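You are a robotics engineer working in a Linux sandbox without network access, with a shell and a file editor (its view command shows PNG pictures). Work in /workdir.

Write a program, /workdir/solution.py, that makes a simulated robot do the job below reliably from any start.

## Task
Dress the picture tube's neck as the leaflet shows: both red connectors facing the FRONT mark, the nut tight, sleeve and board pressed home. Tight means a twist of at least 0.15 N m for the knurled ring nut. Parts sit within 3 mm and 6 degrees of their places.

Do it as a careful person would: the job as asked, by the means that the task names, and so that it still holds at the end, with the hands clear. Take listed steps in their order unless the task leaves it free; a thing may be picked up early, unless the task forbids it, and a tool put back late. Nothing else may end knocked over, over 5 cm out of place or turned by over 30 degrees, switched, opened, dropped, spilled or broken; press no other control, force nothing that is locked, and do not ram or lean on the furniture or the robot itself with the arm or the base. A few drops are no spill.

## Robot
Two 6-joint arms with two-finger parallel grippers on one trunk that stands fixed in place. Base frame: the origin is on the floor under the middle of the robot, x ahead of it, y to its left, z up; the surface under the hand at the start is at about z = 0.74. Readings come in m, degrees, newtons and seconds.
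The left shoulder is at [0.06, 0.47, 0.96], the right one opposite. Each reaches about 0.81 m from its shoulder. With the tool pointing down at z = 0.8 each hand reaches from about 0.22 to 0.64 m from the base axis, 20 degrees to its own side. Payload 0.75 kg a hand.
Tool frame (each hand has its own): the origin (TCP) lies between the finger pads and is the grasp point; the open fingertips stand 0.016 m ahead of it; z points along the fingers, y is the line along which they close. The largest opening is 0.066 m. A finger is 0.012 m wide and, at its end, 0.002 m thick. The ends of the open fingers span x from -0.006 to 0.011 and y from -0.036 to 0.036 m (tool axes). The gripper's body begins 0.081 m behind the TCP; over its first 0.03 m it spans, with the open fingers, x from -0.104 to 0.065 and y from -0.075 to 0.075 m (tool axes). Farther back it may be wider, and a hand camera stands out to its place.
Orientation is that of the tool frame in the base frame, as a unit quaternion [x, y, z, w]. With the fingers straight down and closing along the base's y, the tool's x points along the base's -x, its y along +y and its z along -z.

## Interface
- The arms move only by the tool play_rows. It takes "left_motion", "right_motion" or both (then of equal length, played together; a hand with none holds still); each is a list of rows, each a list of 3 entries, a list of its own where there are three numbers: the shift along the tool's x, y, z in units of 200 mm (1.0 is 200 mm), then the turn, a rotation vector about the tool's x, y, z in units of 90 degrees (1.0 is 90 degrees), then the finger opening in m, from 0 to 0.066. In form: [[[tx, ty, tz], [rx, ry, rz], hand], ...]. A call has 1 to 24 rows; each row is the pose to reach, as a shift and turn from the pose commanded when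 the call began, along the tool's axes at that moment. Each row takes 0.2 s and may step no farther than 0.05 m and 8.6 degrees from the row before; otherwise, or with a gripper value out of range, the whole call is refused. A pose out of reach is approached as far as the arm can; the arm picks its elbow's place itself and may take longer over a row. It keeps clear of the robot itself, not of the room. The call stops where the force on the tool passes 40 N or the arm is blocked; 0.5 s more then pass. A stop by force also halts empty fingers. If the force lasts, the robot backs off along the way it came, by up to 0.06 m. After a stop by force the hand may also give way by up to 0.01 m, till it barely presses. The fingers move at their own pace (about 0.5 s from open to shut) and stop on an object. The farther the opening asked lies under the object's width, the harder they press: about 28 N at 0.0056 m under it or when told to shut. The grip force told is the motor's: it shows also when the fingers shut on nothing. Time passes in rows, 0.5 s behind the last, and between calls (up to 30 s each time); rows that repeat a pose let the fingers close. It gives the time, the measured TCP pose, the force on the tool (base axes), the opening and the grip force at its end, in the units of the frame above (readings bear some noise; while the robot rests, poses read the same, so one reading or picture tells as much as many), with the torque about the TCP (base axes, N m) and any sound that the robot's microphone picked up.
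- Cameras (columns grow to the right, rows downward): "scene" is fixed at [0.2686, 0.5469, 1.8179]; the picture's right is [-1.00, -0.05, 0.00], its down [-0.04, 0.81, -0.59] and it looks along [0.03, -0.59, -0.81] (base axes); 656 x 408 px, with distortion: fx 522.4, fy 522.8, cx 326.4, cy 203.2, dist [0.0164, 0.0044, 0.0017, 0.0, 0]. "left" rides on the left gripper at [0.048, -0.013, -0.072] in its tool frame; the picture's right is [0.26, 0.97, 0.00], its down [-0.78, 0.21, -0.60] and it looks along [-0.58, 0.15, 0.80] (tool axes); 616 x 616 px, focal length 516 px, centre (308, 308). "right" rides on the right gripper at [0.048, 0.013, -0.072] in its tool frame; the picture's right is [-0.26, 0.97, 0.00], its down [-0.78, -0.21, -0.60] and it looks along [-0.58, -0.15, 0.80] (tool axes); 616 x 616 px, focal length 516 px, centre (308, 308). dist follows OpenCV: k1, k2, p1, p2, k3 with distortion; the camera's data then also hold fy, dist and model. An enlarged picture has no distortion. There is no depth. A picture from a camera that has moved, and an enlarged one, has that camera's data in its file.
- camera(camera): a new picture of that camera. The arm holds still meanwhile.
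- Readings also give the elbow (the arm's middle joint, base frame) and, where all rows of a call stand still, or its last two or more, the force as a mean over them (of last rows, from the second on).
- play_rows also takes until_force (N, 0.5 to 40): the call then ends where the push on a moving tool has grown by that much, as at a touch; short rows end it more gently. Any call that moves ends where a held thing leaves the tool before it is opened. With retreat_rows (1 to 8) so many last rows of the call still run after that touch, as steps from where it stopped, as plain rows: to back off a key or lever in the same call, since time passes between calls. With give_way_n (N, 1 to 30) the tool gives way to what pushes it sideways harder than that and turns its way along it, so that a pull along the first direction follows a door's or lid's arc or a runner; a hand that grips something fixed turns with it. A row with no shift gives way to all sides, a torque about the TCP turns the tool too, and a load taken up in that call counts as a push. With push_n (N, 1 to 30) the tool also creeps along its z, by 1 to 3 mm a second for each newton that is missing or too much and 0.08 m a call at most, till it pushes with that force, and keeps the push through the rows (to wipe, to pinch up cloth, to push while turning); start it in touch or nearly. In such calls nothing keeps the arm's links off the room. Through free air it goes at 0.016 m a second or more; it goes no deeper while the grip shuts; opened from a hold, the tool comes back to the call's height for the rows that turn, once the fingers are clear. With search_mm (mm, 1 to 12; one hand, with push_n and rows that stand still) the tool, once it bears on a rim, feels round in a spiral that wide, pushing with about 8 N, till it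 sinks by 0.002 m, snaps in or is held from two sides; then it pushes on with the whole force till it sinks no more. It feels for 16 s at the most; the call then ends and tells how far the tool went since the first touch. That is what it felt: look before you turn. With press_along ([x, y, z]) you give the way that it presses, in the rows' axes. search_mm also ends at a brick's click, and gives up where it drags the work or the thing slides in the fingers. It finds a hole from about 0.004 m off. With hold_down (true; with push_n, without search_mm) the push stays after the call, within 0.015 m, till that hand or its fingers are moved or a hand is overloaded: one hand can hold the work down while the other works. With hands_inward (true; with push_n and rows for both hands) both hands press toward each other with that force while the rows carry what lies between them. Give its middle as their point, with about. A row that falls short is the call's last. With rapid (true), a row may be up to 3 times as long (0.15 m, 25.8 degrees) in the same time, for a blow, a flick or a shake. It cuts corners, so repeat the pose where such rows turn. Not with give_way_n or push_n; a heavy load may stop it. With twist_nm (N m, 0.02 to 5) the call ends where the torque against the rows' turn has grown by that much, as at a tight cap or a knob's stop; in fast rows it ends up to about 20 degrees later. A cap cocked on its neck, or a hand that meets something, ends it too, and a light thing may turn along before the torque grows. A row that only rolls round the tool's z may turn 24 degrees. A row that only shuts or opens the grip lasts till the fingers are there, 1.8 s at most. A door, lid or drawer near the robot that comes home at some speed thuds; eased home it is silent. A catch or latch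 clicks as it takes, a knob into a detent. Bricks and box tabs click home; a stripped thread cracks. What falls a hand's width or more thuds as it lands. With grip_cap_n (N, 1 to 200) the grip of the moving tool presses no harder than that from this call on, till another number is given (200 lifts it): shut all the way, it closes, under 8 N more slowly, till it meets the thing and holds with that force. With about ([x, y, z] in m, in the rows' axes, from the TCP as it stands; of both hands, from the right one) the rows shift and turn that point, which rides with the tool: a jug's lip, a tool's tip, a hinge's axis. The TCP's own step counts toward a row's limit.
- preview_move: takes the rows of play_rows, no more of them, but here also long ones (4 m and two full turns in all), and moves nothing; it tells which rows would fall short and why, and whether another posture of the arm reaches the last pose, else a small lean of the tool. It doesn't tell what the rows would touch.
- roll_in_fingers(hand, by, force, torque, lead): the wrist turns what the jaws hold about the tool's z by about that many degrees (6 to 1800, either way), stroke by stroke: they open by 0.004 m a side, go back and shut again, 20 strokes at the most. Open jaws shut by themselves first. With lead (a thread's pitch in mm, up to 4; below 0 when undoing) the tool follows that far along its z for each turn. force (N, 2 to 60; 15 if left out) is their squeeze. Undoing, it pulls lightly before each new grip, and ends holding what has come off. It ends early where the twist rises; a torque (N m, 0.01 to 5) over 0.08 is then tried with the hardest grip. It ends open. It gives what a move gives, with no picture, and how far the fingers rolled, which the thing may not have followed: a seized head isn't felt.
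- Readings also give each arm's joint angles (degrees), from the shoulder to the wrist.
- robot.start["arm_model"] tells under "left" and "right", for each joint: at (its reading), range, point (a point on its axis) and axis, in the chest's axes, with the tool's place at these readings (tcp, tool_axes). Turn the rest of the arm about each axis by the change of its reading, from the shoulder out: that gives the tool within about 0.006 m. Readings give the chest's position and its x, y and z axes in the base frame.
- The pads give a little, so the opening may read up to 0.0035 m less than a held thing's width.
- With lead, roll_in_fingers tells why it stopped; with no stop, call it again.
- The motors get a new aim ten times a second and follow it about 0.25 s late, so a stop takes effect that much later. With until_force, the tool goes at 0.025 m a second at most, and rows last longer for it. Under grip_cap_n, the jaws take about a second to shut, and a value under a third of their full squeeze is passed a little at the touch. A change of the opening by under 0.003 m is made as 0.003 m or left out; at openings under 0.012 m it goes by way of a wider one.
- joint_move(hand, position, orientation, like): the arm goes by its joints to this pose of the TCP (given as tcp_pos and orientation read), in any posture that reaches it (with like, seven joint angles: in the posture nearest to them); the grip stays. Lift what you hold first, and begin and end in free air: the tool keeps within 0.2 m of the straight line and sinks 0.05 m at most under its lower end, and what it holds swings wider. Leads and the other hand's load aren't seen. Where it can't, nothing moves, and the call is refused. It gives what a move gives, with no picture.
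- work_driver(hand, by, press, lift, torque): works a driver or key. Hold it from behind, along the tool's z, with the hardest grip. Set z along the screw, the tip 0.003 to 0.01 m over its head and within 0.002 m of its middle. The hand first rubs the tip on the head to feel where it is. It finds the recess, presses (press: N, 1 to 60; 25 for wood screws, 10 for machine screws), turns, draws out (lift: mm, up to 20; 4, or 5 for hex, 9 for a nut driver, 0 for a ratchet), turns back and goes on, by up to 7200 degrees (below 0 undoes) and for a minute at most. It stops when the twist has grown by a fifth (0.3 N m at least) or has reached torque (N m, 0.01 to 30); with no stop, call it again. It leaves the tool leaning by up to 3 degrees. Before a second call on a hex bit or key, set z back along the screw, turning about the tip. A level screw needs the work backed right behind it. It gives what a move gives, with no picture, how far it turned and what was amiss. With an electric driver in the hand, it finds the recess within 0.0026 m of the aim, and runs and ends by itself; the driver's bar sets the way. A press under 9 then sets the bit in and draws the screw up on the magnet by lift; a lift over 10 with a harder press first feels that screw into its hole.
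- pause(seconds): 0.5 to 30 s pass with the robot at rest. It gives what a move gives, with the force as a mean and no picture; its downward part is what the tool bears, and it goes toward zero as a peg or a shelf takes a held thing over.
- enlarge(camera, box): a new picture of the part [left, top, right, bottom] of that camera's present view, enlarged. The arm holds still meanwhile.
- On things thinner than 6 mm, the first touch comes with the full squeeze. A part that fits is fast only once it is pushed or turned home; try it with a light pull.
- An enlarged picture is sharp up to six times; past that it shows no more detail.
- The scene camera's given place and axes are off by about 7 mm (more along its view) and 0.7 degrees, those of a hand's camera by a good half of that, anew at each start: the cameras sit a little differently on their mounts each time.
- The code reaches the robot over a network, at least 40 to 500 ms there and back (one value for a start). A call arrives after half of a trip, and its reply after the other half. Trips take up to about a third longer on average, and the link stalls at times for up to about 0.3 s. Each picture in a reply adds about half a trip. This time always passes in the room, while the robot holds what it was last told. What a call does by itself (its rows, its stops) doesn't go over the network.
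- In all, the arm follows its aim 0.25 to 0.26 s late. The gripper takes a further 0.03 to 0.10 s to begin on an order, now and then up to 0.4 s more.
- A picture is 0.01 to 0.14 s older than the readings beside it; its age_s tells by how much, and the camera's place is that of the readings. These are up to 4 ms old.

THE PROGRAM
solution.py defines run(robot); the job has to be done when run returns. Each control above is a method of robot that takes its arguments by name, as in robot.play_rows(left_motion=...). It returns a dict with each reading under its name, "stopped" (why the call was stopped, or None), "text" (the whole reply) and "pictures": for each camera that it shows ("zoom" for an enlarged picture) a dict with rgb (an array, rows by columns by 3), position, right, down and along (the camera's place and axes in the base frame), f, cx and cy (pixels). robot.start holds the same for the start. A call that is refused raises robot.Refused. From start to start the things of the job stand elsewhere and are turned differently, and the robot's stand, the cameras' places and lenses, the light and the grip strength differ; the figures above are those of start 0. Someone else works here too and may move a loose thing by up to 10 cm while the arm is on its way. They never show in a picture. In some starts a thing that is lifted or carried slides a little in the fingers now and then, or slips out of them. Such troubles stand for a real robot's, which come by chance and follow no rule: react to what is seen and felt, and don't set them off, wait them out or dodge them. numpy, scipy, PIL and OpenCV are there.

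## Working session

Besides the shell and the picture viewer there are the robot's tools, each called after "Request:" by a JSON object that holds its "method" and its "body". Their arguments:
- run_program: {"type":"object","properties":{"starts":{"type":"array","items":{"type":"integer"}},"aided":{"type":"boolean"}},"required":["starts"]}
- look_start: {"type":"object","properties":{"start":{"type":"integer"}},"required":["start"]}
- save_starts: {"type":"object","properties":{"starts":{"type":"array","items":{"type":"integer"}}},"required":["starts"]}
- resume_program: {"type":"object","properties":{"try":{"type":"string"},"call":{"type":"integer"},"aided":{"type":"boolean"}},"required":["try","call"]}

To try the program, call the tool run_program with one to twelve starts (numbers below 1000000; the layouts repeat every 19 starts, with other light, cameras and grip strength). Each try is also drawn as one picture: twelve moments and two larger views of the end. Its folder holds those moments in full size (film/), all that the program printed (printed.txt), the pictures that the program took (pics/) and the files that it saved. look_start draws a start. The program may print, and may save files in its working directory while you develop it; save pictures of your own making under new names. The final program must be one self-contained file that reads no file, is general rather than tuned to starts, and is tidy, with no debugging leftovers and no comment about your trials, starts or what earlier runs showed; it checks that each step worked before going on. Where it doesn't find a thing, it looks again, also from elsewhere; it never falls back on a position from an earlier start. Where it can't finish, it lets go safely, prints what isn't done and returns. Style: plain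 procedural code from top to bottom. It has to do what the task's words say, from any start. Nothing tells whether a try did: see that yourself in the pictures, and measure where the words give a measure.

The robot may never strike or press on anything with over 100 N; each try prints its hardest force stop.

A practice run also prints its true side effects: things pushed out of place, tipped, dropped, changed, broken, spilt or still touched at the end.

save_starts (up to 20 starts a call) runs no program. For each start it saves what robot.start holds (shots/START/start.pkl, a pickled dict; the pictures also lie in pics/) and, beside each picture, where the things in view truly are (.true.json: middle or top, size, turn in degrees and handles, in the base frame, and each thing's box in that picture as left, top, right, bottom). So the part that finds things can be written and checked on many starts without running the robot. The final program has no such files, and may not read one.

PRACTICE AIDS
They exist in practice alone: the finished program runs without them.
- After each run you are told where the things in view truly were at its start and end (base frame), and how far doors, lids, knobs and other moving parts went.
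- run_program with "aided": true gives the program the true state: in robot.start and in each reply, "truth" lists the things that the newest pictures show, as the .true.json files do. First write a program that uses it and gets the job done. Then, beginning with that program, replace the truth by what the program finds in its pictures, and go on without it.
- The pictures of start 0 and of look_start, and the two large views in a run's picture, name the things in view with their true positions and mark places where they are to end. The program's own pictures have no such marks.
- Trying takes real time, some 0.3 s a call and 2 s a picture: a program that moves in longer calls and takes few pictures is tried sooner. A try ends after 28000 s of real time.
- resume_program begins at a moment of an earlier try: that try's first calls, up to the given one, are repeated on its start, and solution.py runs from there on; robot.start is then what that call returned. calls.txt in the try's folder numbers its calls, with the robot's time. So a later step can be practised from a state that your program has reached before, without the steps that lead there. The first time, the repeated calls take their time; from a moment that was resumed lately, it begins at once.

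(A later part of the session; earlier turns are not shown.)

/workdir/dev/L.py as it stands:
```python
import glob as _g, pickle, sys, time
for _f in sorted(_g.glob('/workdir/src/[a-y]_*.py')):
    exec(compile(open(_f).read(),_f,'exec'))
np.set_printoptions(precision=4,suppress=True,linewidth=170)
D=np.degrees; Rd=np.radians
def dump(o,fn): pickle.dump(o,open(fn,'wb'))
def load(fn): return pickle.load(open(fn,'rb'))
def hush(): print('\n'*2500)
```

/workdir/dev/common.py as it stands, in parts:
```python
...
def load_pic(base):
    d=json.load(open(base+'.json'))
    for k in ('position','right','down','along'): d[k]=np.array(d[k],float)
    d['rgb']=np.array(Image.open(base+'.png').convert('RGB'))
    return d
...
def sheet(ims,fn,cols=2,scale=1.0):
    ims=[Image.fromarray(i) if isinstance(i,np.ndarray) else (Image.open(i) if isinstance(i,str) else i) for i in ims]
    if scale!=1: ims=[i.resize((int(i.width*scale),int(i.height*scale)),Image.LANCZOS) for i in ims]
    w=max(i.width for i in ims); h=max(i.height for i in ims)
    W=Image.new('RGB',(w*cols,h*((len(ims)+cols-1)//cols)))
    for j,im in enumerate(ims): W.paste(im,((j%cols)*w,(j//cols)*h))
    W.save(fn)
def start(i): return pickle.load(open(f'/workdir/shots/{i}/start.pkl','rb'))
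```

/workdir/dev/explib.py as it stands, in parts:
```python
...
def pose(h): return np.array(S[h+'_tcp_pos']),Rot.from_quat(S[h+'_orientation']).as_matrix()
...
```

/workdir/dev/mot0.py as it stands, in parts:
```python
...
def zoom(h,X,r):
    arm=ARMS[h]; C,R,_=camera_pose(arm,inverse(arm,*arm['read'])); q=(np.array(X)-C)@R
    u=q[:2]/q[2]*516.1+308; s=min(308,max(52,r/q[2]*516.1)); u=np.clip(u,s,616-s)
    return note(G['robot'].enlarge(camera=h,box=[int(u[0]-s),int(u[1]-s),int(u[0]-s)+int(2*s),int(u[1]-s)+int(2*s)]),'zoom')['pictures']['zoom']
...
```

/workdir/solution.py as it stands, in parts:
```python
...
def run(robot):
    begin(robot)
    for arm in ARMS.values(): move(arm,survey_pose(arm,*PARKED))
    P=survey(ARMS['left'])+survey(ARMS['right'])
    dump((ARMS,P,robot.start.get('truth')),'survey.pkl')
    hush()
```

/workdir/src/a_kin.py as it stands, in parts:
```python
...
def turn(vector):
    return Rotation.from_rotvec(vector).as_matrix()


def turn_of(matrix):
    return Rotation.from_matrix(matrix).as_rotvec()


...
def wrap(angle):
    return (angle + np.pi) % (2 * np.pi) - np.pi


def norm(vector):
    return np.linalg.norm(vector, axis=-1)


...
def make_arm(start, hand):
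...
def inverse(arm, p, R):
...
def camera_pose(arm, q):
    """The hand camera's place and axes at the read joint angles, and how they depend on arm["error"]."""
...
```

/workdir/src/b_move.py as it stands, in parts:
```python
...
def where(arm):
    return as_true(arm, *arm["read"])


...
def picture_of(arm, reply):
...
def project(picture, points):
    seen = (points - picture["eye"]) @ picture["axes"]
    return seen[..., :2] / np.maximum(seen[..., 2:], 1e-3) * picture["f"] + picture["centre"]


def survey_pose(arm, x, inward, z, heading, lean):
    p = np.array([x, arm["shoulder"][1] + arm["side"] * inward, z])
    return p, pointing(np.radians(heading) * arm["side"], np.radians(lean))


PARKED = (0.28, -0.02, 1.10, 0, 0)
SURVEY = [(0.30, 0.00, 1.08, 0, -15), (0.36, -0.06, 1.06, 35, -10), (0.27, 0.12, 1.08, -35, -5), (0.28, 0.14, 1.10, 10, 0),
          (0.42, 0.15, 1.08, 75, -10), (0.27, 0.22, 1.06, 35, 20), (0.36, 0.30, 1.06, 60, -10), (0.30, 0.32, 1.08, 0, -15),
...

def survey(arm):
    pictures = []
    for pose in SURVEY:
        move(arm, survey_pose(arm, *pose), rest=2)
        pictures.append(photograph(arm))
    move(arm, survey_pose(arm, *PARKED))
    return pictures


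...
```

View /workdir/pics/a.png

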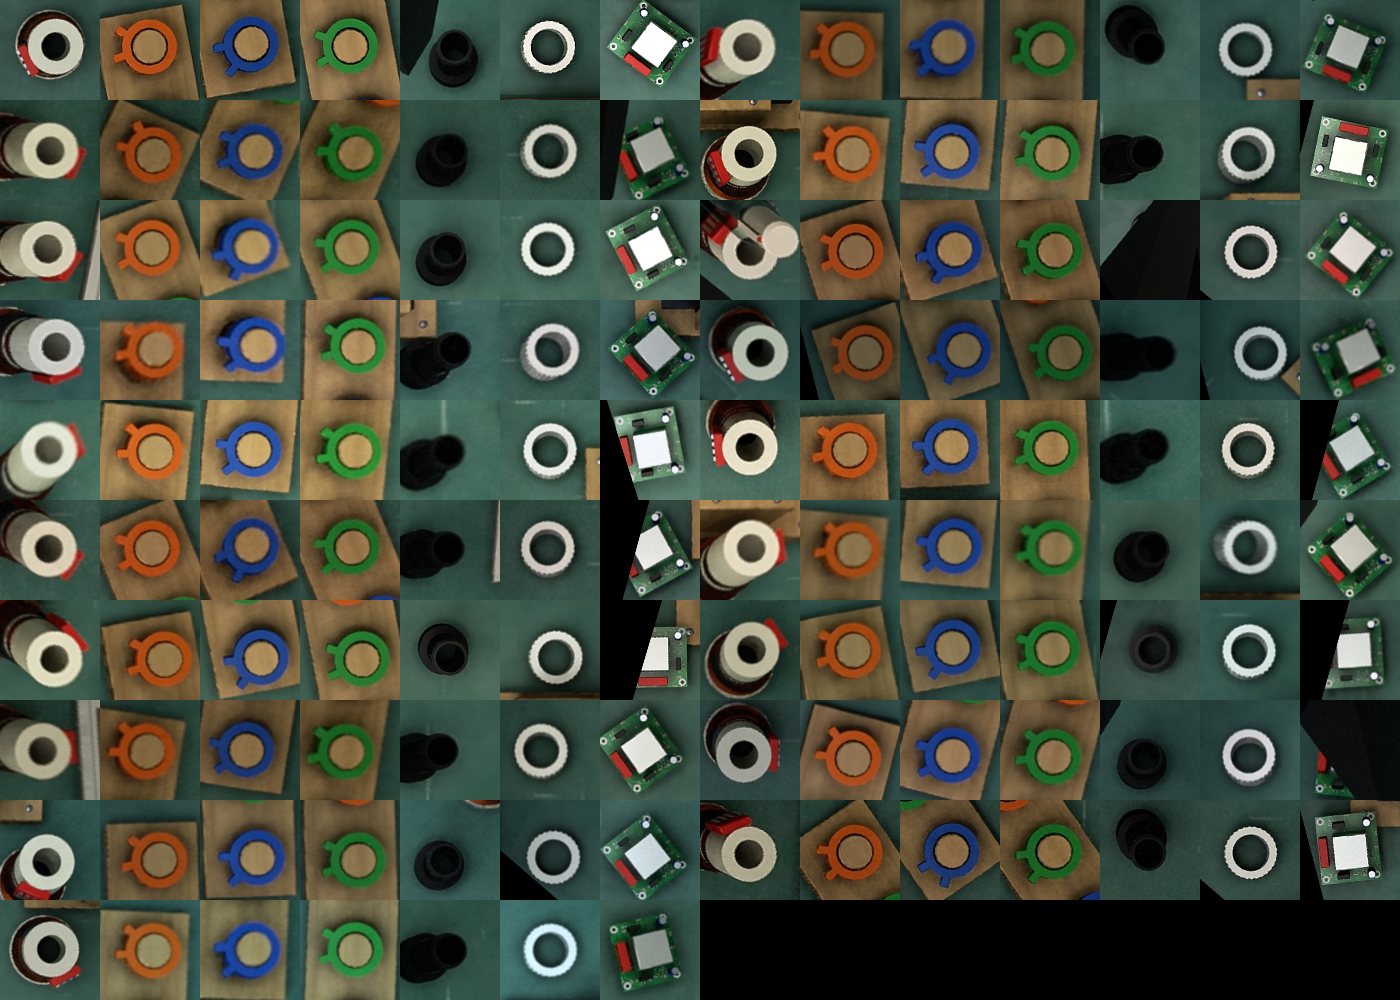

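```bash
cd /workdir/src && cat > d_see.py <<'EOF'


# ---------------------------------------------------------------- the parts, and finding them in pictures
# Each part's frame lies in the middle of its underside, x toward its front. Model sizes are in mm.

def circle(colour, radius, z, inward=False, centre=(0, 0), count=72, side=0):
    """A face's round edge: points, directions off the face and along the edge. side 1 or -1: its near or far half only."""
    a = np.arange(count) * 2 * np.pi / count
    out = np.c_[np.cos(a), np.sin(a), 0 * a]
    return dict(colour=colour, at=(out * radius + [*centre, z]) / 1000, off=-out if inward else out, along=np.cross(UP, out), side=side)


def outline(colour, corners, z, angle=0, count=12):
    """A face's straight edges through corners listed counter-clockwise."""
    corners = np.c_[corners, np.full(len(corners), z)] @ rz(np.radians(angle)).T / 1000
    share = np.linspace(0.15, 0.85, count)[:, None]
    along = np.repeat(np.diff(corners, axis=0), count, 0)
    along /= norm(along)[:, None]
    return dict(colour=colour, at=np.concatenate([a + share * (b - a) for a, b in zip(corners, corners[1:])]),
                off=np.cross(along, UP), along=along, side=0)


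def box(x0, x1, y):
    return [(x0, -y), (x1, -y), (x1, y), (x0, y), (x0, -y)]


def patch(x0, x1, y, z, angles=(0,)):
    grid = np.array([(x, w, z) for x in np.linspace(x0, x1, 3) for w in np.linspace(-y, y, 9)]) / 1000
    return np.concatenate([grid @ rz(np.radians(a)).T for a in angles])


def magnet_ring(colour):
    return dict(height=0.004, face=0.004, radius=0.031, rests=0.018,
                bands=[(colour, 16.5, 20.5, 1), (colour, 0, 12, -1), (colour, 26, 32, -1)],
                front=(colour, patch(24.5, 29.5, 2.5, 4, (-25, 25))),
                edges=[circle(colour, 22, 4), circle(colour, 15, 4, True)]
                + [outline(colour, box(23, 31, 3.2)[:4], 4, a, 5) for a in (-25, 25)])


PARTS = {
    "yoke": dict(height=0.047, face=0.047, radius=0.031, rests=0,
                 bands=[("white", 13.5, 20.5, 1), ("white", 0, 9, -0.5), ("white", 26, 32, -0.8)],
                 front=("red", patch(23.5, 26.5, 11.5, 46)),
                 edges=[circle("white", 22, 47), circle("white", 11.7, 47, True), outline("red", box(20.3, 27.3, 12.5)[:4], 46)]),
    "sleeve": dict(height=0.032, face=0.010, radius=0.021, rests=0,
                   bands=[("black", 0, 19, 1), ("black", 27, 34, -1), ("mat", 27, 34, 0.2)],
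                   edges=[circle("black", 21, 0, side=1), circle("black", 21, 10, side=-1), circle("black", 13.5, 32, side=-1),
                          circle("rim", 11.4, 32, True)]),
    "orange ring": magnet_ring("orange"),
    "blue ring": magnet_ring("blue"),
    "green ring": magnet_ring("green"),
    "nut": dict(height=0.011, face=0.011, radius=0.021, rests=0,
                bands=[("white", 16, 19.5, 1), ("white", 0, 12, -0.8), ("white", 25, 31, -0.8)],
                edges=[circle("white", 20.4, 11), circle("white", 14.9, 11, True)]),
    "board": dict(height=0.028, face=0.028, radius=0.038, rests=0,
                  bands=[("white", 0, 11, 1), ("white", 20, 26, -1), ("red", 17, 26, 1)],
                  front=("red", patch(18, 22, 11, 21)),
                  edges=[outline("white", box(-14, 12, 13), 28), outline("red", box(16.7, 23.2, 12), 21)]
                  + [circle("white", 3, 13, centre=(x, y), count=16) for x in (-21, 21) for y in (-24, 24)]),
}
CAP = dict(face=0, bands=[("white", 0, 5.5, 1), ("white", 10, 16, -1)], edges=[circle("white", 6.6, 0, count=48)])
LABEL = dict(face=0, edges=[outline("red", box(-8, 8, 35), 0, count=20)])
HUES = {"orange": (0.64, 0.28, 0.08), "blue": (0.11, 0.26, 0.63), "green": (0.17, 0.63, 0.20), "red": (0.76, 0.12, 0.12),
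        "mat": (0.24, 0.41, 0.35)}


def ramp(value, low, high):
    return np.clip((value - low) / (high - low), 0, 1)


def likeness(rgb, colour):
    """How well pixels fit a named colour, from 0 to 1."""
    red, green, blue = rgb[..., 0], rgb[..., 1], rgb[..., 2]
    most, least = np.maximum(np.maximum(red, green), blue), np.minimum(np.minimum(red, green), blue)
    if colour == "white":
        return ramp(least, 80, 110) * ramp(least / (most + 1), 0.62, 0.72)
    if colour in ("black", "rim"):
        return ramp(most, 70, 50) * ramp(most - least, 20, 12)
    shares = rgb / (red + green + blue + 1)[..., None]
    return ramp(norm(shares - np.float32(HUES[colour])), *((0.10, 0.06) if colour == "mat" else (0.20, 0.12))) * ramp(most, 30, 50)


def colours_at(picture, points):
    """The picture's colours at a grid of points, and which of them it shows at all."""
    uv = np.clip(project(picture, points) - 0.5, -9, 9999).astype(np.float32)
    inside = (uv >= 0).all(-1) & (uv <= np.array(picture["rgb"].shape[1::-1]) - 1).all(-1)
    return cv2.remap(picture["rgb"].astype(np.float32), uv[..., 0], uv[..., 1], cv2.INTER_LINEAR), inside


def search(model, pictures, pose, span, cell):
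    """Slide the model's pattern over the plane of its face around the pose. Returns the best pose and its votes."""
    p, R = pose
    xs, ys = (np.arange(-s - 0.035, s + 0.035, cell) for s in np.broadcast_to(span, 2))
    grid = p + np.stack(np.broadcast_arrays(xs[:, None], ys, model["face"]), -1) @ R.T
    steps = np.arange(-round(0.035 / cell), round(0.035 / cell) + 1) * cell * 1000
    radii, votes = np.hypot(steps[:, None], steps), 0
    for picture in pictures:
        (rgb, inside), score = colours_at(picture, grid), 0
        for colour, inner, outer, weight in model["bands"]:
            kernel = ((radii >= inner) & (radii <= outer)).astype(np.float32)
            shown = np.where(inside, likeness(rgb, colour), 0.5 * (weight < 0)).astype(np.float32)
            score = score + weight * cv2.filter2D(shown, -1, kernel / kernel.sum())
        votes = votes + np.maximum(score - 0.3, 0) / 0.7
    margin = len(steps) // 2
    votes = votes[margin:-margin, margin:-margin]
    i, j = np.unravel_index(votes.argmax(), votes.shape)
    p = p + R @ [xs[i + margin], ys[j + margin], 0]
    if "front" in model:
        colour, points = model["front"]
        turns = np.array([R @ rz(a) for a in np.radians(np.arange(0, 360, 2))])
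        grid = p + points @ turns.transpose(0, 2, 1)
        R = turns[sum(likeness(colours_at(picture, grid)[0], colour).mean(1) ** 2 for picture in pictures).argmax()]
    return (p, R), votes[i, j]


def edge_planes(edge, picture, p, R, reach):
    """Look across a model edge for the real one. Returns its model points and the planes of sight they should lie in."""
    at, off, along = p + edge["at"] @ R.T, edge["off"] @ R.T, edge["along"] @ R.T
    sight = at - picture["eye"]
    step = max(0.7 * norm(sight).mean() / picture["f"], reach / 25)
    n = int(reach / step) + 6
    points = at[:, None] + off[:, None] * (np.arange(-n, n + 1) * step)[:, None]
    samples = [colours_at(picture, points + along[:, None] * step * k) for k in (-2, -1, 0, 1, 2)]
    rgb = np.mean([s[0] for s in samples], 0)
    use = samples[2][1].all(1) & (edge["side"] * np.sum(off * sight, 1) <= 0)
    face = rgb[use, n - 1 - min(int(0.0009 / step), n - 1)]
    face = face[likeness(face, edge["colour"]) > 0.5]
    if len(face) < 4:
        return np.zeros((0, 3)), np.zeros((0, 3)), np.zeros(0)
    rgb, face = np.sqrt(rgb + 2), np.sqrt(np.median(face, 0) + 2)
    means = cv2.blur(rgb, (3, 1))
    inner, outer = means[:, 1:-5], means[:, 5:-1]
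    contrast = norm(inner - outer)
    if edge["colour"] != "black":
        contrast *= np.sum(inner - outer, -1) > 0 if edge["colour"] in ("white", "rim") else 1
    score = np.minimum(contrast, 4) * np.exp(-(norm(means[:, :-6] - face) / 2.5) ** 2) + 0.05 * contrast
    best, rows = score.argmax(1), np.arange(len(at))
    window = np.clip(best[:, None] + np.arange(-3, 4), 0, contrast.shape[1] - 1)
    slope = norm(np.diff(rgb[:, 2:-2], axis=1))
    slope = (slope[:, 1:] + slope[:, :-1])[rows[:, None], window] ** 2
    shift = ((slope * window).sum(1) / (slope.sum(1) + 1e-9) + 3 - n) * step
    use &= score[rows, best] > (0.7 if edge["colour"] == "rim" else 1.3)
    normal = np.cross(sight + off * shift[:, None], along)
    normal /= norm(normal)[:, None]
    return (at - p)[use], normal[use], np.sum(normal * sight, 1)[use]


def fit(model, pictures, pose, lift=0.003, tilt=0.001):
    """Fit the model's edges to the pictures; lift and tilt say how far height and lean may stray from the pose.
    Returns the pose and the share of edge points that agree with it."""
    p, R = pose
    prior = np.array([0.02, 0.02, lift, tilt, tilt, 0.5 if "front" in model or model is LABEL else 0.001]) ** -2
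    for reach in (0.004, 0.003, 0.002, 0.0012, 0.0008):
        found = [edge_planes(edge, picture, p, R, reach) for edge in model["edges"] for picture in pictures]
        lever, normal, miss = (np.concatenate(column) for column in zip(*found))
        J, x = np.c_[normal, np.cross(lever, normal)], np.zeros(6)
        strayed = np.r_[p - pose[0], turn_of(R @ pose[1].T)]
        for scale in reach * np.array([0.6, 0.4, 0.3, 0.2, 0.15, 0.15]):
            weight = (1 + ((miss + J @ x) / scale) ** 2) ** -2 / (2 * scale) ** 2
            x = -np.linalg.solve(J.T @ (J * weight[:, None]) + np.diag(prior), J.T @ (weight * miss) + prior * strayed)
        p, R = p + x[:3], turn(x[3:]) @ R
    expected = len(pictures) * sum(len(edge["at"]) / (1 + abs(edge["side"])) for edge in model["edges"])
    return (p, R), np.sum(np.abs(miss + J @ x) < 0.0003) / expected
EOF
cd ../dev; cat > u3.py <<'EOF'
from L import *
import glob
from multiprocessing import Pool
NAMES={'yoke':'deflection yoke','sleeve':'magnet sleeve','orange ring':'purity ring','blue ring':'four-pole ring','green ring':'six-pole ring','nut':'knurled ring nut','board':'neck board'}
def yaw(R): return D(np.arctan2(R[1,0],R[0,0]))
def one(run):
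    cv2.setNumThreads(1)
    A,P,T,X=load(run+'/cal.pkl'); o=run[-7:]; t0=time.time()
    for n,m in PARTS.items():
        (p,R),v=search(m,P,(np.array([0.45,0,0.74+m['rests']]),np.eye(3)),(0.28,0.68),0.002)
        t=[t for t in T if t['name']==NAMES[n]][0]
        o+=' | %s %.1f %3.0f %3.0f'%(n[:3],v,*(1000*(p-t['centre'])[:2]))
        if 'front' in m: o+=' %3.0f'%D(wrap(Rd(yaw(R)-t['yaw']+90)))
    (p,R),v=search(CAP,P,(np.array([0.42,0,0.944]),np.eye(3)),(0.2,0.4),0.002)
    return o+' cap %.1f %s %.0fs'%(v,p[:2],time.time()-t0)
if __name__=='__main__':
    for o in Pool(2).map(one,sorted(glob.glob('../runs/009_*')+glob.glob('../runs/010_*'))): print(o)
EOF
OMP_NUM_THREADS=1 python u3.py
```

```text
start19 | yok 3.8   5  -1   4 | sle 5.2   5  -5 | ora 3.6  -1  -2   1 | blu 3.7   1  -6   0 | gre 3.7   0  -3   1 | nut 4.2  -2  -3 | boa 3.5 265 -91 -161 cap 3.3 [ 0.357 -0.213] 8s
start20 | yok 6.8  -4  -1   5 | sle 8.9   0  -2 | ora 5.8  -4  -1  -1 | blu 7.0  -2  -3   0 | gre 6.1  -4  -1  -1 | nut 3.9  -4  -1 | boa 6.0  -1  -1   5 cap 3.7 [ 0.403 -0.061] 9s
start21 | yok 6.5  -2   0   0 | sle 10.0   0   1 | ora 3.9   1   3  -3 | blu 6.5   2   2   2 | gre 5.0   1   2  -1 | nut 3.4   0   2 | boa 5.5   4   0   0 cap 3.9 [ 0.407 -0.157] 8s
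start22 | yok 7.9  -2   1  -3 | sle 9.2  -3   0 | ora 6.7   0   3  -0 | blu 7.6   0   2   1 | gre 7.4   0   3   0 | nut 6.8  -1   2 | boa 2.9 300 -117  64 cap 3.3 [ 0.405 -0.057] 8s
start23 | yok 6.0  -2   0   0 | sle 9.8  -1  -1 | ora 6.1   2  -1   1 | blu 6.9   2  -4   0 | gre 8.7   1  -3  -1 | nut 3.2  -1  -1 | boa 4.1 284 -97   4 cap 3.0 [ 0.455 -0.011] 8s
start24 | yok 6.9  -1   1   2 | sle 2.4   4   3 | ora 3.5   3   1   0 | blu 6.1   3  -1   1 | gre 4.6   3  -1  -2 | nut 5.6   1   1 | boa 4.6 179 -97 131 cap 3.9 [ 0.357 -0.159] 8s
start25 | yok 4.1   9  -2  10 | sle 7.8   6   0 | ora 6.2   8  -4  -5 | blu 6.4   9  -4   0 | gre 7.6   9  -3  -1 | nut 8.3   4  -2 | boa 8.4   5  -3  -2 cap 2.1 [ 0.461 -0.009] 8s
start26 | yok 7.8   8   2   2 | sle 10.2   4   2 | ora 1.9  10   1  -2 | blu 5.5  10   0  -1 | gre 2.9  12   2   2 | nut 2.0   7   0 | boa 9.6   7   1  -1 cap 4.2 [ 0.395 -0.187] 8s
start27 | yok 7.2  -3   1  -5 | sle 10.3  -1  -1 | ora 4.2   4   1  -1 | blu 6.6   2   0   0 | gre 6.2   2   1   1 | nut 3.4   0   0 | boa 5.1 180  52  39 cap 3.6 [ 0.407 -0.159] 8s
start28 | yok 3.3   1  -3   0 | sle 10.3   1  -5 | ora 3.6  -2  -1  -1 | blu 5.7   1  -3   0 | gre 5.6   0  -2  -1 | nut 3.0  -2  -2 | boa 5.1 327 -143 -169 cap 3.2 [ 0.407 -0.161] 8s
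start29 | yok 7.6  -3  -1   4 | sle 9.2  -4  -2 | ora 2.2  -1  -1   0 | blu 6.8   0  -3   1 | gre 3.8   0  -1   2 | nut 3.0  -1  -1 | boa 2.9 335 -59 165 cap 2.4 [ 0.355 -0.061] 8s
start30 | yok 7.5   0   0  -3 | sle 9.9   0  -2 | ora 5.5   2  -1  -3 | blu 8.6   3  -3   0 | gre 7.0   3  -2  -1 | nut 8.9   0  -3 | boa 7.9   1   1   3 cap 2.1 [ 0.509 -0.063] 8s
start31 | yok 7.3   2   8  -4 | sle 6.3   1   5 | ora 5.1  10   7   1 | blu 7.9   7   6   2 | gre 7.2   8   8   3 | nut 4.2   6   6 | boa 4.6 247 -138  61 cap 2.8 [ 0.359 -0.005] 8s
start32 | yok 8.0   0  -1  -6 | sle 2.0 343 -90 | ora 4.3   0   1   2 | blu 7.6  -1  -1  -1 | gre 5.8  -1  -1  -2 | nut 5.7  -1   1 | boa 4.2 155  22 -39 cap 3.2 [ 0.357 -0.109] 8s
start33 | yok 8.0  -9   0   0 | sle 9.0  -8  -1 | ora 4.9  -5   2   2 | blu 7.4  -4   0   1 | gre 7.6  -5   1   0 | nut 3.5  -6  -1 | boa 4.0  -7   0  -7 cap 4.2 [ 0.401 -0.057] 8s
start34 | yok 3.9  -6   4  -1 | sle 5.3  -1   4 | ora 4.3   1   5  -3 | blu 5.4   2   5   2 | gre 4.6   2   4  -3 | nut 2.0  -1   3 | boa 2.7 265 -94 174 cap 3.3 [ 0.353 -0.105] 8s
start35 | yok 7.3  -5   9   0 | sle 9.3  -4   7 | ora 4.6   6   7   0 | blu 5.5   4   7   3 | gre 3.7   5   7  -2 | nut 2.9   2   5 | boa 4.0 128 -84 -63 cap 5.0 [ 0.359 -0.101] 8s
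start36 | yok 7.5  -1   3  -1 | sle 6.5  -1   2 | ora 4.4   3   2   2 | blu 7.5   0   2   3 | gre 5.8   1   1  -2 | nut 5.0   1   1 | boa 3.2 228 -116  88 cap 4.6 [ 0.357 -0.157] 8s
start37 | yok 4.6   1   0  -1 | sle 10.7   0  -2 | ora 5.8   3   2   3 | blu 7.7   2  -2   0 | gre 7.8   4   0  -1 | nut 5.0  -1   0 | boa 6.3  -1  -2  -4 cap 2.9 [ 0.409 -0.011] 8s
```

```bash
cd /workdir/src && python - <<'EOF'
s=open('d_see.py').read()
s=s.replace('''bands=[(colour, 16.5, 20.5, 1), (colour, 0, 12, -1), (colour, 26, 32, -1)],''','''bands=[(colour, 16.5, 20.5, 0.3, 1), (colour, 0, 12, 0.6, 0), (colour, 26, 32, 0.6, 0.1)],''')
s=s.replace('''bands=[("white", 13.5, 20.5, 1), ("white", 0, 9, -0.5), ("white", 26, 32, -0.8)],''','''bands=[("white", 13.5, 20.5, 0.4, 1), ("white", 0, 9, 1.3, 0), ("white", 26, 32, 0.6, 0), ("red", 22, 32, -0.04, 0.06)],''')
s=s.replace('''bands=[("black", 0, 19, 1), ("black", 27, 34, -1), ("mat", 27, 34, 0.2)],''','''bands=[("black", 0, 19, 0.5, 1), ("black", 25, 32, 0.7, 0), ("mat", 25, 34, -0.1, 0.5)],''')
s=s.replace('''bands=[("white", 16, 19.5, 1), ("white", 0, 12, -0.8), ("white", 25, 31, -0.8)],''','''bands=[("white", 16, 19.5, 0.3, 1), ("white", 0, 12, 0.7, 0), ("white", 25, 31, 0.5, 0)],''')
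s=s.replace('''bands=[("white", 0, 11, 1), ("white", 20, 26, -1), ("red", 17, 26, 1)],''','''bands=[("white", 0, 12, 0.4, 1), ("white", 19, 25, 0.6, 0), ("red", 16, 28, 0, 0.07), ("green", 16, 30, -0.04, 0.12)],''')
s=s.replace('''bands=[("white", 0, 5.5, 1), ("white", 10, 16, -1)]''','''bands=[("white", 0, 6, 0.4, 1), ("white", 9, 15, 0.6, 0)]''')
s=s.replace('''        (rgb, inside), score = colours_at(picture, grid), 0
        for colour, inner, outer, weight in model["bands"]:
            kernel = ((radii >= inner) & (radii <= outer)).astype(np.float32)
            shown = np.where(inside, likeness(rgb, colour), 0.5 * (weight < 0)).astype(np.float32)
            score = score + weight * cv2.filter2D(shown, -1, kernel / kernel.sum())
        votes = votes + np.maximum(score - 0.3, 0) / 0.7
''','''        (rgb, inside), score = colours_at(picture, grid), 1
        shown = {band[0]: likeness(rgb, band[0]) for band in model["bands"]}
        for colour, inner, outer, bad, good in model["bands"]:
            kernel = ((radii >= inner) & (radii <= outer)).astype(np.float32)
            share = np.where(inside, shown[colour], 0.3 * (good < bad)).astype(np.float32)
            score = score * ramp(cv2.filter2D(share, -1, kernel / kernel.sum()), bad, good)
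        votes = votes + score
''')
open('d_see.py','w').write(s)
EOF
cd ../dev; python - <<'EOF'
s=open('u3.py').read()
s=s.replace("        t=[t for t in T","        t=[t for t in T")
open('u3.py','w').write(s)
EOF
OMP_NUM_THREADS=1 python u3.py
```

```text
start19 | yok 3.7   5  -1   4 | sle 3.6   5  -5 | ora 4.0  -1  -4  -3 | blu 4.0   1  -6   0 | gre 4.0   0  -3   1 | nut 4.4  -2  -3 | boa 0.5   5  -1   5 cap 3.1 [ 0.359 -0.213] 9s
start20 | yok 6.5  -4  -1   5 | sle 6.9  -2  -2 | ora 6.7  -2  -1  -1 | blu 7.8  -2  -3   0 | gre 6.8  -2  -1  -1 | nut 3.9  -4  -1 | boa 4.6  -3  -1   1 cap 3.5 [ 0.403 -0.063] 8s
start21 | yok 5.7  -2   0   0 | sle 7.0   0   1 | ora 4.5   1   3  -3 | blu 7.3   2   2   2 | gre 5.7   3   2  -3 | nut 3.5   0   2 | boa 3.3   0   2   2 cap 3.4 [ 0.407 -0.159] 9s
start22 | yok 7.6  -2   3   1 | sle 5.9  -5   2 | ora 7.6   0   3  -0 | blu 8.2   0   2   1 | gre 8.1   0   3   0 | nut 7.0  -3   2 | boa 0.4 168 -59 -94 cap 3.0 [ 0.407 -0.057] 8s
start23 | yok 4.5  -2   0   0 | sle 7.0  -3  -1 | ora 7.4   2  -1   1 | blu 7.9   2  -4   0 | gre 9.5   1  -3  -1 | nut 3.4  -1  -1 | boa 1.1  -2  -1  -4 cap 2.6 [ 0.455 -0.009] 8s
start24 | yok 6.4  -1   1   2 | sle 1.9   2   1 | ora 4.0   5   1   0 | blu 7.1   3  -1   1 | gre 5.0   3  -1  -2 | nut 5.5   1   1 | boa 1.4   1   1   1 cap 3.5 [ 0.359 -0.159] 8s
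start25 | yok 3.2   7  -2   6 | sle 5.4   4  -2 | ora 7.3   8  -2  -1 | blu 7.4   9  -4   0 | gre 8.9   9  -3  -1 | nut 8.0   4  -2 | boa 5.9   5  -1   2 cap 1.7 [ 0.459 -0.009] 9s
start26 | yok 6.8   8   2   2 | sle 6.9   4   2 | ora 2.1  12   1  -2 | blu 6.0  10   0  -1 | gre 3.8  12   2   2 | nut 2.1   9   2 | boa 5.9   7  -1   1 cap 3.9 [ 0.395 -0.187] 9s
start27 | yok 5.8  -3   1  -5 | sle 7.1  -3  -1 | ora 5.3   4   1  -1 | blu 7.9   2   0   0 | gre 6.8   4   1  -1 | nut 3.5  -2   0 | boa 0.9   0   0  -1 cap 3.1 [ 0.407 -0.159] 9s
start28 | yok 3.0   1  -1  -2 | sle 7.0  -1  -5 | ora 4.0   0  -1  -1 | blu 6.5   1  -3   0 | gre 5.9   2  -2  -1 | nut 3.1  -2  -2 | boa 0.6   1  -1  -1 cap 2.8 [ 0.407 -0.161] 9s
start29 | yok 6.9  -3  -1   4 | sle 5.6  -4  -2 | ora 2.4   1  -3  -4 | blu 7.9   0  -3   1 | gre 4.3   0  -1   2 | nut 3.0  -3  -3 | boa 1.0   1  -1   3 cap 2.1 [ 0.355 -0.061] 9s
start30 | yok 6.1   0   0  -3 | sle 6.7   0  -2 | ora 6.3   2  -1  -3 | blu 9.8   3  -3   0 | gre 8.0   3  -2  -1 | nut 9.2   0  -3 | boa 4.7   1  -1  -1 cap 1.8 [ 0.509 -0.061] 9s
start31 | yok 6.7   2   8  -4 | sle 4.6   1   5 | ora 6.2  10   7   1 | blu 8.5   7   6   2 | gre 8.0   8   8   3 | nut 4.4   6   6 | boa 0.5   1   4  -3 cap 2.7 [ 0.361 -0.005] 9s
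start32 | yok 7.5   0  -1  -6 | sle 1.2   3   2 | ora 5.1   0   1   2 | blu 8.5   1  -1   3 | gre 6.5   1  -1  -2 | nut 5.7  -1   1 | boa 0.8   3   0  -5 cap 3.1 [ 0.359 -0.111] 9s
start33 | yok 7.3  -9   0   0 | sle 5.9 -10  -1 | ora 5.7  -5   2   2 | blu 8.1  -4   0   1 | gre 8.4  -5   1   0 | nut 3.5  -6  -1 | boa 2.9  -7   0  -7 cap 4.1 [ 0.401 -0.059] 9s
start34 | yok 3.9  -4   4  -3 | sle 3.8  -3   6 | ora 4.8   3   7   1 | blu 6.1   2   5   2 | gre 5.2   2   4  -3 | nut 2.3  -1   3 | boa 1.1  -1   4   4 cap 3.0 [ 0.353 -0.105] 9s
start35 | yok 6.5  -5   9   0 | sle 6.6  -4   7 | ora 5.0   6   7   0 | blu 6.2   4   7   3 | gre 4.5   7   7  -2 | nut 3.0   2   5 | boa 0.6 128 -84 -63 cap 4.7 [ 0.359 -0.101] 9s
start36 | yok 7.0  -3   3   3 | sle 4.0  -1   4 | ora 5.0   3   2   2 | blu 8.2   0   0   1 | gre 6.5   3   1   2 | nut 5.2   1   1 | boa 0.4 228 -116  88 cap 4.4 [ 0.357 -0.157] 9s
start37 | yok 4.5   1   0  -1 | sle 7.5   0  -2 | ora 7.1   3   2   3 | blu 8.5   4  -2   0 | gre 8.7   4   0  -1 | nut 5.0  -1   0 | boa 4.1   1  -2  -4 cap 2.7 [ 0.407 -0.011] 9s
```

```bash
cd /workdir/dev; cat > u2.py <<'EOF'
from L import *
import glob
from common import sheet
def top_view(pic,c,z,r=0.05,res=0.0005):
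    a=np.arange(-r,r,res); X,Y=np.meshgrid(a,a)
    uv=(project(pic,np.stack([c[0]+X,c[1]+Y,0*X+z],-1))-0.5).astype(np.float32)
    return cv2.remap(pic['rgb'],uv[...,0],uv[...,1],cv2.INTER_LINEAR)
if __name__=='__main__':
  ims=[]
  for s,k in ((19,6),(22,6),(35,6),(36,6),(31,6),(32,4),(24,4)):
    A,P,T,X=load(glob.glob('../runs/0[01][90]_start%d'%s)[0]+'/cal.pkl')
    t=T[k]; c=np.array(t['centre']); zt=t['foot_top_z'][1] if k==6 else 0.75
    for p in sorted(P,key=lambda p:np.abs(project(p,c)-[308,308]).max())[:9]:
        ims.append(top_view(p,c,zt,0.045,0.0006))
  sheet(ims,'../pics/a.png',9,1)
EOF
python u2.py
```

```text
(no output)
```

View /workdir/pics/a.png

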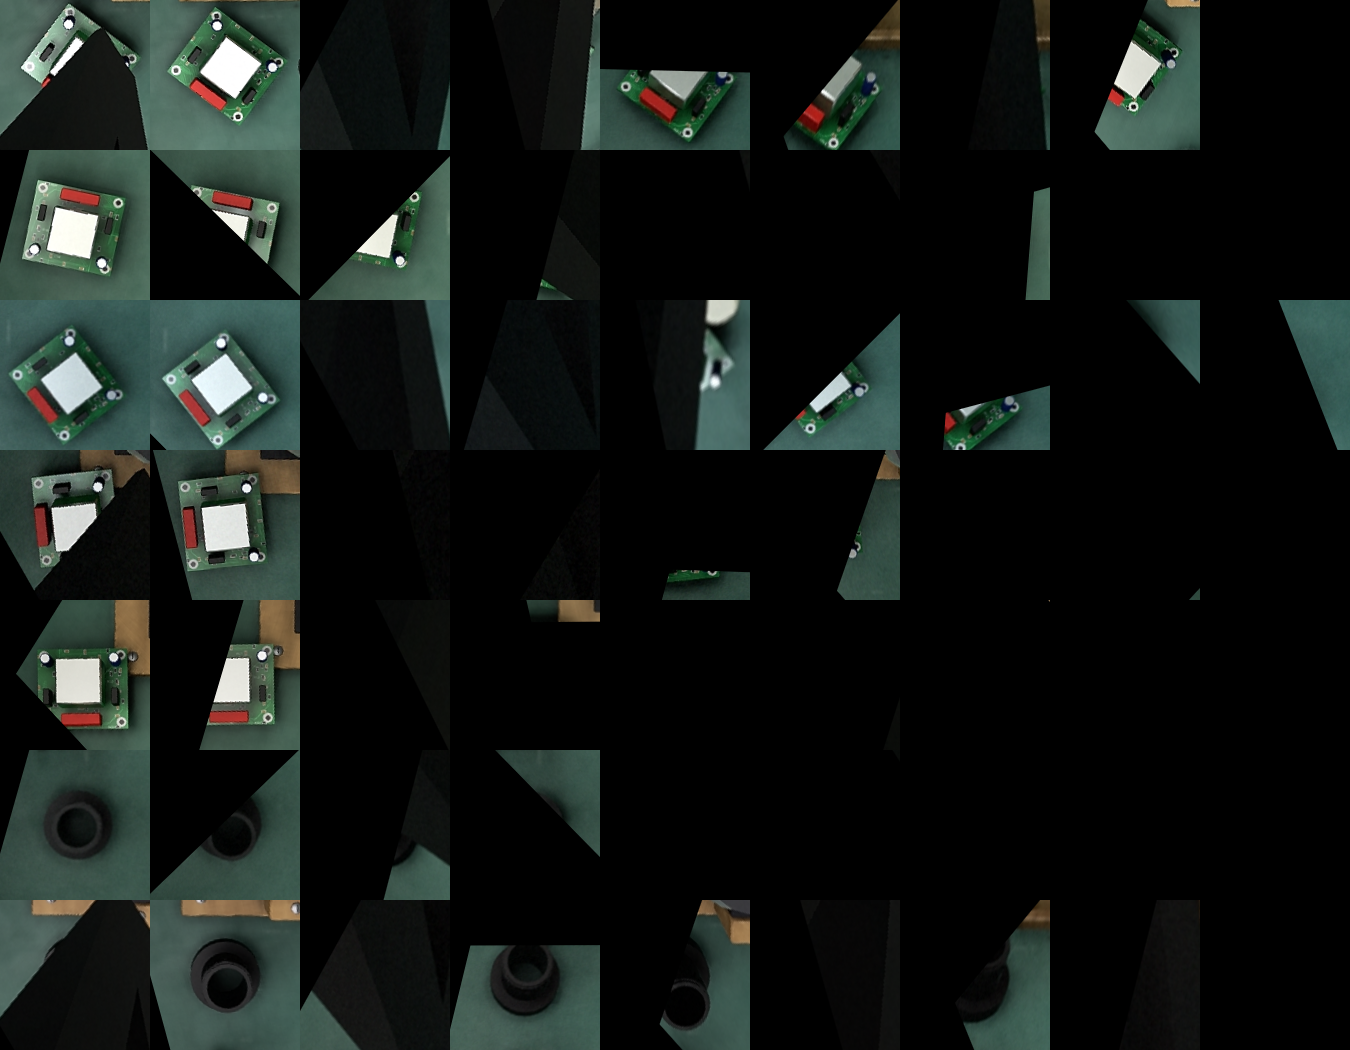

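```bash
cd /workdir/dev; cat > u4.py <<'EOF'
from L import *
import glob
A,P,T,X=load('../runs/009_start23/cal.pkl'); ARMS.update(A)
M={}
for h in HANDS:
    A[h]['error']=np.zeros(15)
    m=np.max([p['rgb'].max(-1) for p in P if p['arm']['name']==h],0)<60
    M[h]=cv2.dilate(m.astype(np.uint8),np.ones((9,9)))>0
gx,gy=np.meshgrid(np.arange(0.22,0.66,0.02),np.arange(-0.62,0.63,0.02)); G=np.c_[gx.ravel(),gy.ravel(),0.76+0*gx.ravel()]
W=np.where(np.abs(G[:,1])<0.4,1,0.5)
off=np.array([[0.03,0,0],[-0.03,0,0],[0,0.03,0],[0,-0.03,0],[0,0,0]])
def cover(s):
    c=0
    for h in HANDS:
        arm=A[h]; q=inverse(arm,*survey_pose(arm,*s)); e,R,_=camera_pose(arm,q)
        u=project(dict(eye=e,axes=R,f=516,centre=np.array([308,308])),G[:,None]+off)
        ok=((u>10)&(u<606)).all(-1); ui=np.clip(u,0,615).astype(int); ok&=~M[h][ui[...,1],ui[...,0]]
        ang=D(np.arctan2(norm((G-e)[:,:2]),e[2]-0.76))
        c=c+ok.all(1)*ramp(ang,55,40)*(0.4+0.6*ramp(ang,5,14))
    return c
rng=np.random.default_rng(0); C=[];V=[];Q=[]
while len(C)<3000:
    s=(round(rng.uniform(0.2,0.46),2),round(rng.uniform(-0.1,0.42),2),round(rng.uniform(1.07,1.16),2),5*rng.integers(-14,23),5*rng.integers(-5,6))
    arm=A['right']; p,R=survey_pose(arm,*s); w=p-0.2*R[:,2]-arm['shoulder']; q=D(inverse(arm,p,R))
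    if norm(w)>0.58 or norm(w[:2])<0.17 or not 40<q[4]<118 or abs(q[3])>50 or abs(q[5])>120 or q[2]>120: continue
    C.append(s); V.append(cover(s)); Q.append(q)
V=np.array(V); Q=np.array(Q)
def val(c): return ((1-np.exp(-c/2.0))*W).sum(-1)
print('old',val(sum(cover(s) for s in SURVEY))/W.sum())
N=9; S=list(rng.integers(0,len(C),N))
for it in range(6):
    for k in range(N):
        rest=[s for j,s in enumerate(S) if j!=k]; base=V[rest].sum(0)
        div=np.min([norm((Q-Q[r])*[1,1,1,1.5,1.5,0.6]) for r in rest],0)
        S[k]=int(np.argmax(val(base+V)+0.25*np.minimum(div,45)))
c=V[S].sum(0); print(val(c)/W.sum())
for s in sorted(S,key=lambda s:Q[s][5]): print(tuple(float(v) for v in C[s]),Q[s].round(0))
print(c.reshape(gx.shape)[:32:2,::2].round(1))
EOF
python u4.py
```

```text
old 0.7402966722202269
0.9153881244860216
(0.45, 0.04, 1.16, 110.0, -20.0) [  16.   19.   52.  -21.  106. -101.]
(0.32, -0.08, 1.16, 85.0, -20.0) [ -3.  -4.  78. -21. 106. -93.]
(0.28, 0.01, 1.15, 75.0, -15.0) [ 14.  -9.  83. -14. 112. -65.]
(0.4, 0.01, 1.15, 65.0, -10.0) [  7.  13.  59.  -9. 112. -61.]
(0.31, 0.18, 1.13, 80.0, -20.0) [ 43.  12.  66. -13. 117. -41.]
(0.28, 0.0, 1.13, 15.0, -15.0) [  3.  -5.  83.  -3. 116. -13.]
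(0.23, 0.19, 1.14, 10.0, -15.0) [ 42.   1.  76.   9. 115.  35.]
(0.22, 0.35, 1.15, 10.0, -5.0) [ 63.  22.  48.   4. 113.  55.]
(0.35, 0.21, 1.16, -55.0, -25.0) [ 23.  15.  58.  26. 110.  86.]
[[1.8 2.6 2.5 2.5 2.8 3.  4.  3.  3.  3.  0.9 0.7]
 [1.7 2.4 2.4 2.4 3.7 4.  4.  5.  4.  3.  2.  0.8]
 [2.5 3.2 3.8 4.3 3.7 4.  4.9 5.  4.  3.  3.5 3.1]
 [1.9 3.5 2.6 4.2 4.5 4.9 5.2 6.6 4.8 4.7 4.6 3.3]
 [1.8 3.8 3.8 3.9 5.  5.9 7.2 6.5 5.8 4.8 3.7 3.4]
 [3.2 4.  5.2 5.5 7.2 7.1 7.3 6.6 6.9 5.9 4.7 2.4]
 [3.7 5.7 6.6 8.7 7.7 7.7 7.7 7.8 7.  6.  4.8 3.8]
 [5.4 6.3 6.3 5.4 6.7 8.  8.  8.  7.  5.7 5.3 2.8]
 [5.1 4.9 6.  6.  5.4 6.8 9.  8.  6.9 6.8 5.3 3.7]
 [3.4 5.9 5.9 6.  6.3 7.6 7.9 7.  7.  6.7 5.  4.3]
 [5.5 6.4 6.3 6.3 6.4 7.6 7.  7.  5.9 6.5 5.7 4. ]
 [5.5 6.4 5.7 6.6 6.6 7.  6.9 6.9 6.7 5.4 4.8 3.2]
 [3.3 5.3 6.5 6.4 6.4 7.8 6.8 6.7 6.5 6.1 4.4 2.8]
 [3.6 5.6 5.9 5.8 6.5 7.4 7.8 6.5 6.6 6.  5.3 2.6]
 [3.2 6.6 5.2 5.2 5.2 5.9 5.7 6.5 7.7 6.9 5.9 3.2]
 [3.3 6.  6.  5.7 5.7 7.8 7.7 7.4 7.  6.  5.1 3.5]]
```

```bash
cd /workdir/src && python - <<'EOF'
s=open('b_move.py').read()
a=s.index('SURVEY = ['); b=s.index('def survey(arm)')
s=s[:a]+'''SURVEY = [(0.28, 0.00, 1.13, 15, -15), (0.28, 0.01, 1.15, 75, -15), (0.32, -0.08, 1.16, 85, -20), (0.45, 0.04, 1.16, 110, -20),
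          (0.40, 0.01, 1.15, 65, -10), (0.31, 0.18, 1.13, 80, -20), (0.27, 0.22, 1.06, 35, 20), (0.23, 0.19, 1.14, 10, -15),
          (0.22, 0.35, 1.15, 10, -5), (0.27, 0.38, 1.06, -20, 15), (0.35, 0.21, 1.16, -55, -25)]


'''+s[b:]
open('b_move.py','w').write(s)
EOF
cd ../dev; cat >> L.py <<'EOF'
NAMES={'yoke':'deflection yoke','sleeve':'magnet sleeve','orange ring':'purity ring','blue ring':'four-pole ring','green ring':'six-pole ring','nut':'knurled ring nut','board':'neck board'}
def yaw(R): return D(np.arctan2(R[1,0],R[0,0]))
def sheet(*a,**k):
    import common; common.sheet(*a,**k)
def draw(model,pic,pose,gamma=0.7,pts=True):
    im=(255*(pic['rgb']/255)**gamma).astype(np.uint8).copy()
    for e in model['edges']:
        for u in project(pic,pose[0]+e['at']@pose[1].T): cv2.circle(im,tuple(int(v) for v in np.clip((u-0.5)*16,-1e6,1e6)),20,(255,0,255),-1,cv2.LINE_AA,4)
    return im
def resid(model,pics,pose):
    out=[]
    for e in model['edges']:
        r=[]
        for p in pics:
            lv,n,m=edge_planes(e,p,*pose,0.0012)
            if not len(m): r.append('  -  '); continue
            i=np.array([np.argmin(norm(e['at']@pose[1].T-l)) for l in lv]); o=np.sum((e['off']@pose[1].T)[i]*n,1)
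            r.append('%5.2f(%d)'%(np.median(-m/o)*1000,len(m)))
        out.append(e['colour'][:3]+' '+' '.join(r))
    return out
EOF
cat > u5.py <<'EOF'
from L import *
import glob, common
A=load('../runs/005_start14/kba.pkl')[0]; st=load('../shots/14/start.pkl')
for h in HANDS: ARMS[h]=make_arm(st,h); ARMS[h]['error']=A[h]['error']
fs=sorted(glob.glob('../runs/008_start14/pics/*zoom.png'))
import json; T=json.load(open('../shots/14/pics/000_scene.true.json'))['things']
ims=[]
for n,h,a,b in (('nut','right',0,3),('green ring','right',3,6),('yoke','right',6,9),('sleeve','left',9,12),('board','left',12,16)):
    P=[picture_of(ARMS[h],{'pictures':{'zoom':common.load_pic(f[:-4])}}) for f in fs[a:b]]
    m=PARTS[n]; t=[t for t in T if t['name']==NAMES[n]][0]
    p0=np.array([*t['centre'][:2],0.74+m['rests']])
    pose,v=search(m,P,(p0,np.eye(3)),0.03,0.001); pose,q=fit(m,P,pose)
    print(n,'votes %.1f'%v,pose[0],'%.1f'%yaw(pose[1]),'q %.2f'%q,t['centre'],t['yaw']-90)
    for r in resid(m,P,pose): print('    ',r)
    for p in P:
        t0=time.time(); s,v=search(m,[p],(p0,np.eye(3)),0.03,0.001); s,q=fit(m,[p],s,0.005,0.2)
        print('  single v %.2f q %.2f'%(v,q),((s[0]-pose[0])*1000).round(2),D(turn_of(s[1]@pose[1].T)).round(2),'%.1fs'%(time.time()-t0))
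        ims.append(draw(m,p,pose))
sheet(ims,'../pics/a.png',4,0.58)
EOF
python u5.py
```

```text
nut votes 2.9 [ 0.26   -0.2427  0.7409] 0.0 q 0.83 [0.267, -0.242, 0.745] -210.0
     whi  0.15(72)  0.19(72)  0.11(72)
     whi  0.09(72)  0.05(72)  0.11(72)
  single v 1.00 q 0.96 [-0.07 -0.21  0.13] [-0.27 -0.26 -0.  ] 0.0s
  single v 0.98 q 0.97 [-0.03  0.23  0.29] [-0.22 -0.24 -0.  ] 0.0s
  single v 0.94 q 0.99 [-0.48  0.24  0.03] [-0.2 -0.2 -0. ] 0.0s
green ring votes 3.0 [ 0.4874 -0.3526  0.7592] -165.8 q 0.58 [0.492, -0.354, 0.76] -166.0
     gre -0.04(66) -0.09(66) -0.21(46)
     gre -0.17(72) -0.15(72)  0.61(55)
     gre -0.28(15) -0.10(13) -0.62(7)
     gre -0.99(13) -0.50(15) -0.13(13)
  single v 1.00 q 0.80 [ 0.23 -0.03 -0.88] [-1.09 -1.23 -0.12] 0.0s
  single v 1.00 q 0.78 [ 0.19 -0.2  -0.68] [-0.32 -0.19 -0.13] 0.0s
  single v 1.00 q 0.81 [ 1.06 -1.64 -0.21] [-0.29 -0.03 -0.29] 0.0s
yoke votes 2.8 [ 0.5284 -0.1929  0.741 ] -6.6 q 0.93 [0.536, -0.193, 0.763] -6.0
     whi -0.14(72) -0.08(72) -0.06(72)
     whi  0.09(72)  0.09(72)  0.06(72)
     red -0.01(35) -0.37(32) -0.28(35)
  single v 0.97 q 0.99 [ 0.35 -0.24 -0.84] [-0.39  0.15  0.68] 0.0s
  single v 0.90 q 0.96 [ 0.14  0.75 -0.47] [-0.    0.07 -0.47] 0.0s
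  single v 0.95 q 0.97 [-0.02  0.62 -0.32] [-0.    0.06 -0.6 ] 0.0s
sleeve votes 1.6 [0.514  0.1982 0.7403] 0.0 q 0.24 [0.523, 0.198, 0.756] -60.0
     bla -0.62(28)   -    0.73(12)
     bla -0.53(25) -0.85(4) -0.38(4)
     bla  0.00(39) -0.15(7)   -  
     rim  0.03(72)  0.21(34)  0.41(18)
  single v 0.80 q 0.73 [ 1.36 -0.45 -1.29] [-0.35 -0.8   0.  ] 0.1s
  single v 0.58 q 0.20 [-1.93  2.39  4.34] [-2.43 -5.98 -0.04] 0.1s
  single v 0.69 q 0.23 [ 0.84 -1.08 -2.9 ] [ 2.39 -3.09  0.  ] 0.1s
board votes 1.1 [0.2919 0.1754 0.7391] 144.6 q 0.46 [0.3, 0.175, 0.754] -215.0
     whi -0.03(48)  0.02(37) -0.99(17)   -  
     red -0.31(48) -0.07(48) -0.03(41)  0.04(31)
     whi  0.35(10)   -    0.09(10)  0.21(11)
     whi  0.03(10)  0.05(7)   -     -  
     whi  0.13(16)  0.14(16)  0.17(16)  0.04(16)
     whi  0.12(16)  0.11(16)  0.13(11)   -  
  single v 0.97 q 0.55 [-0.35  0.13  0.37] [1.09 2.11 0.05] 0.1s
  single v 0.29 q 0.64 [ 0.53 -0.62 -0.49] [-0.46  0.02 -0.25] 0.1s
  single v 0.08 q 0.33 [ 1.94 25.95  4.49] [-0.71 -0.89  3.18] 0.0s
  single v 0.02 q 0.17 [ 7.89 10.78  0.75] [-0.25 -1.05  0.22] 0.0s
```

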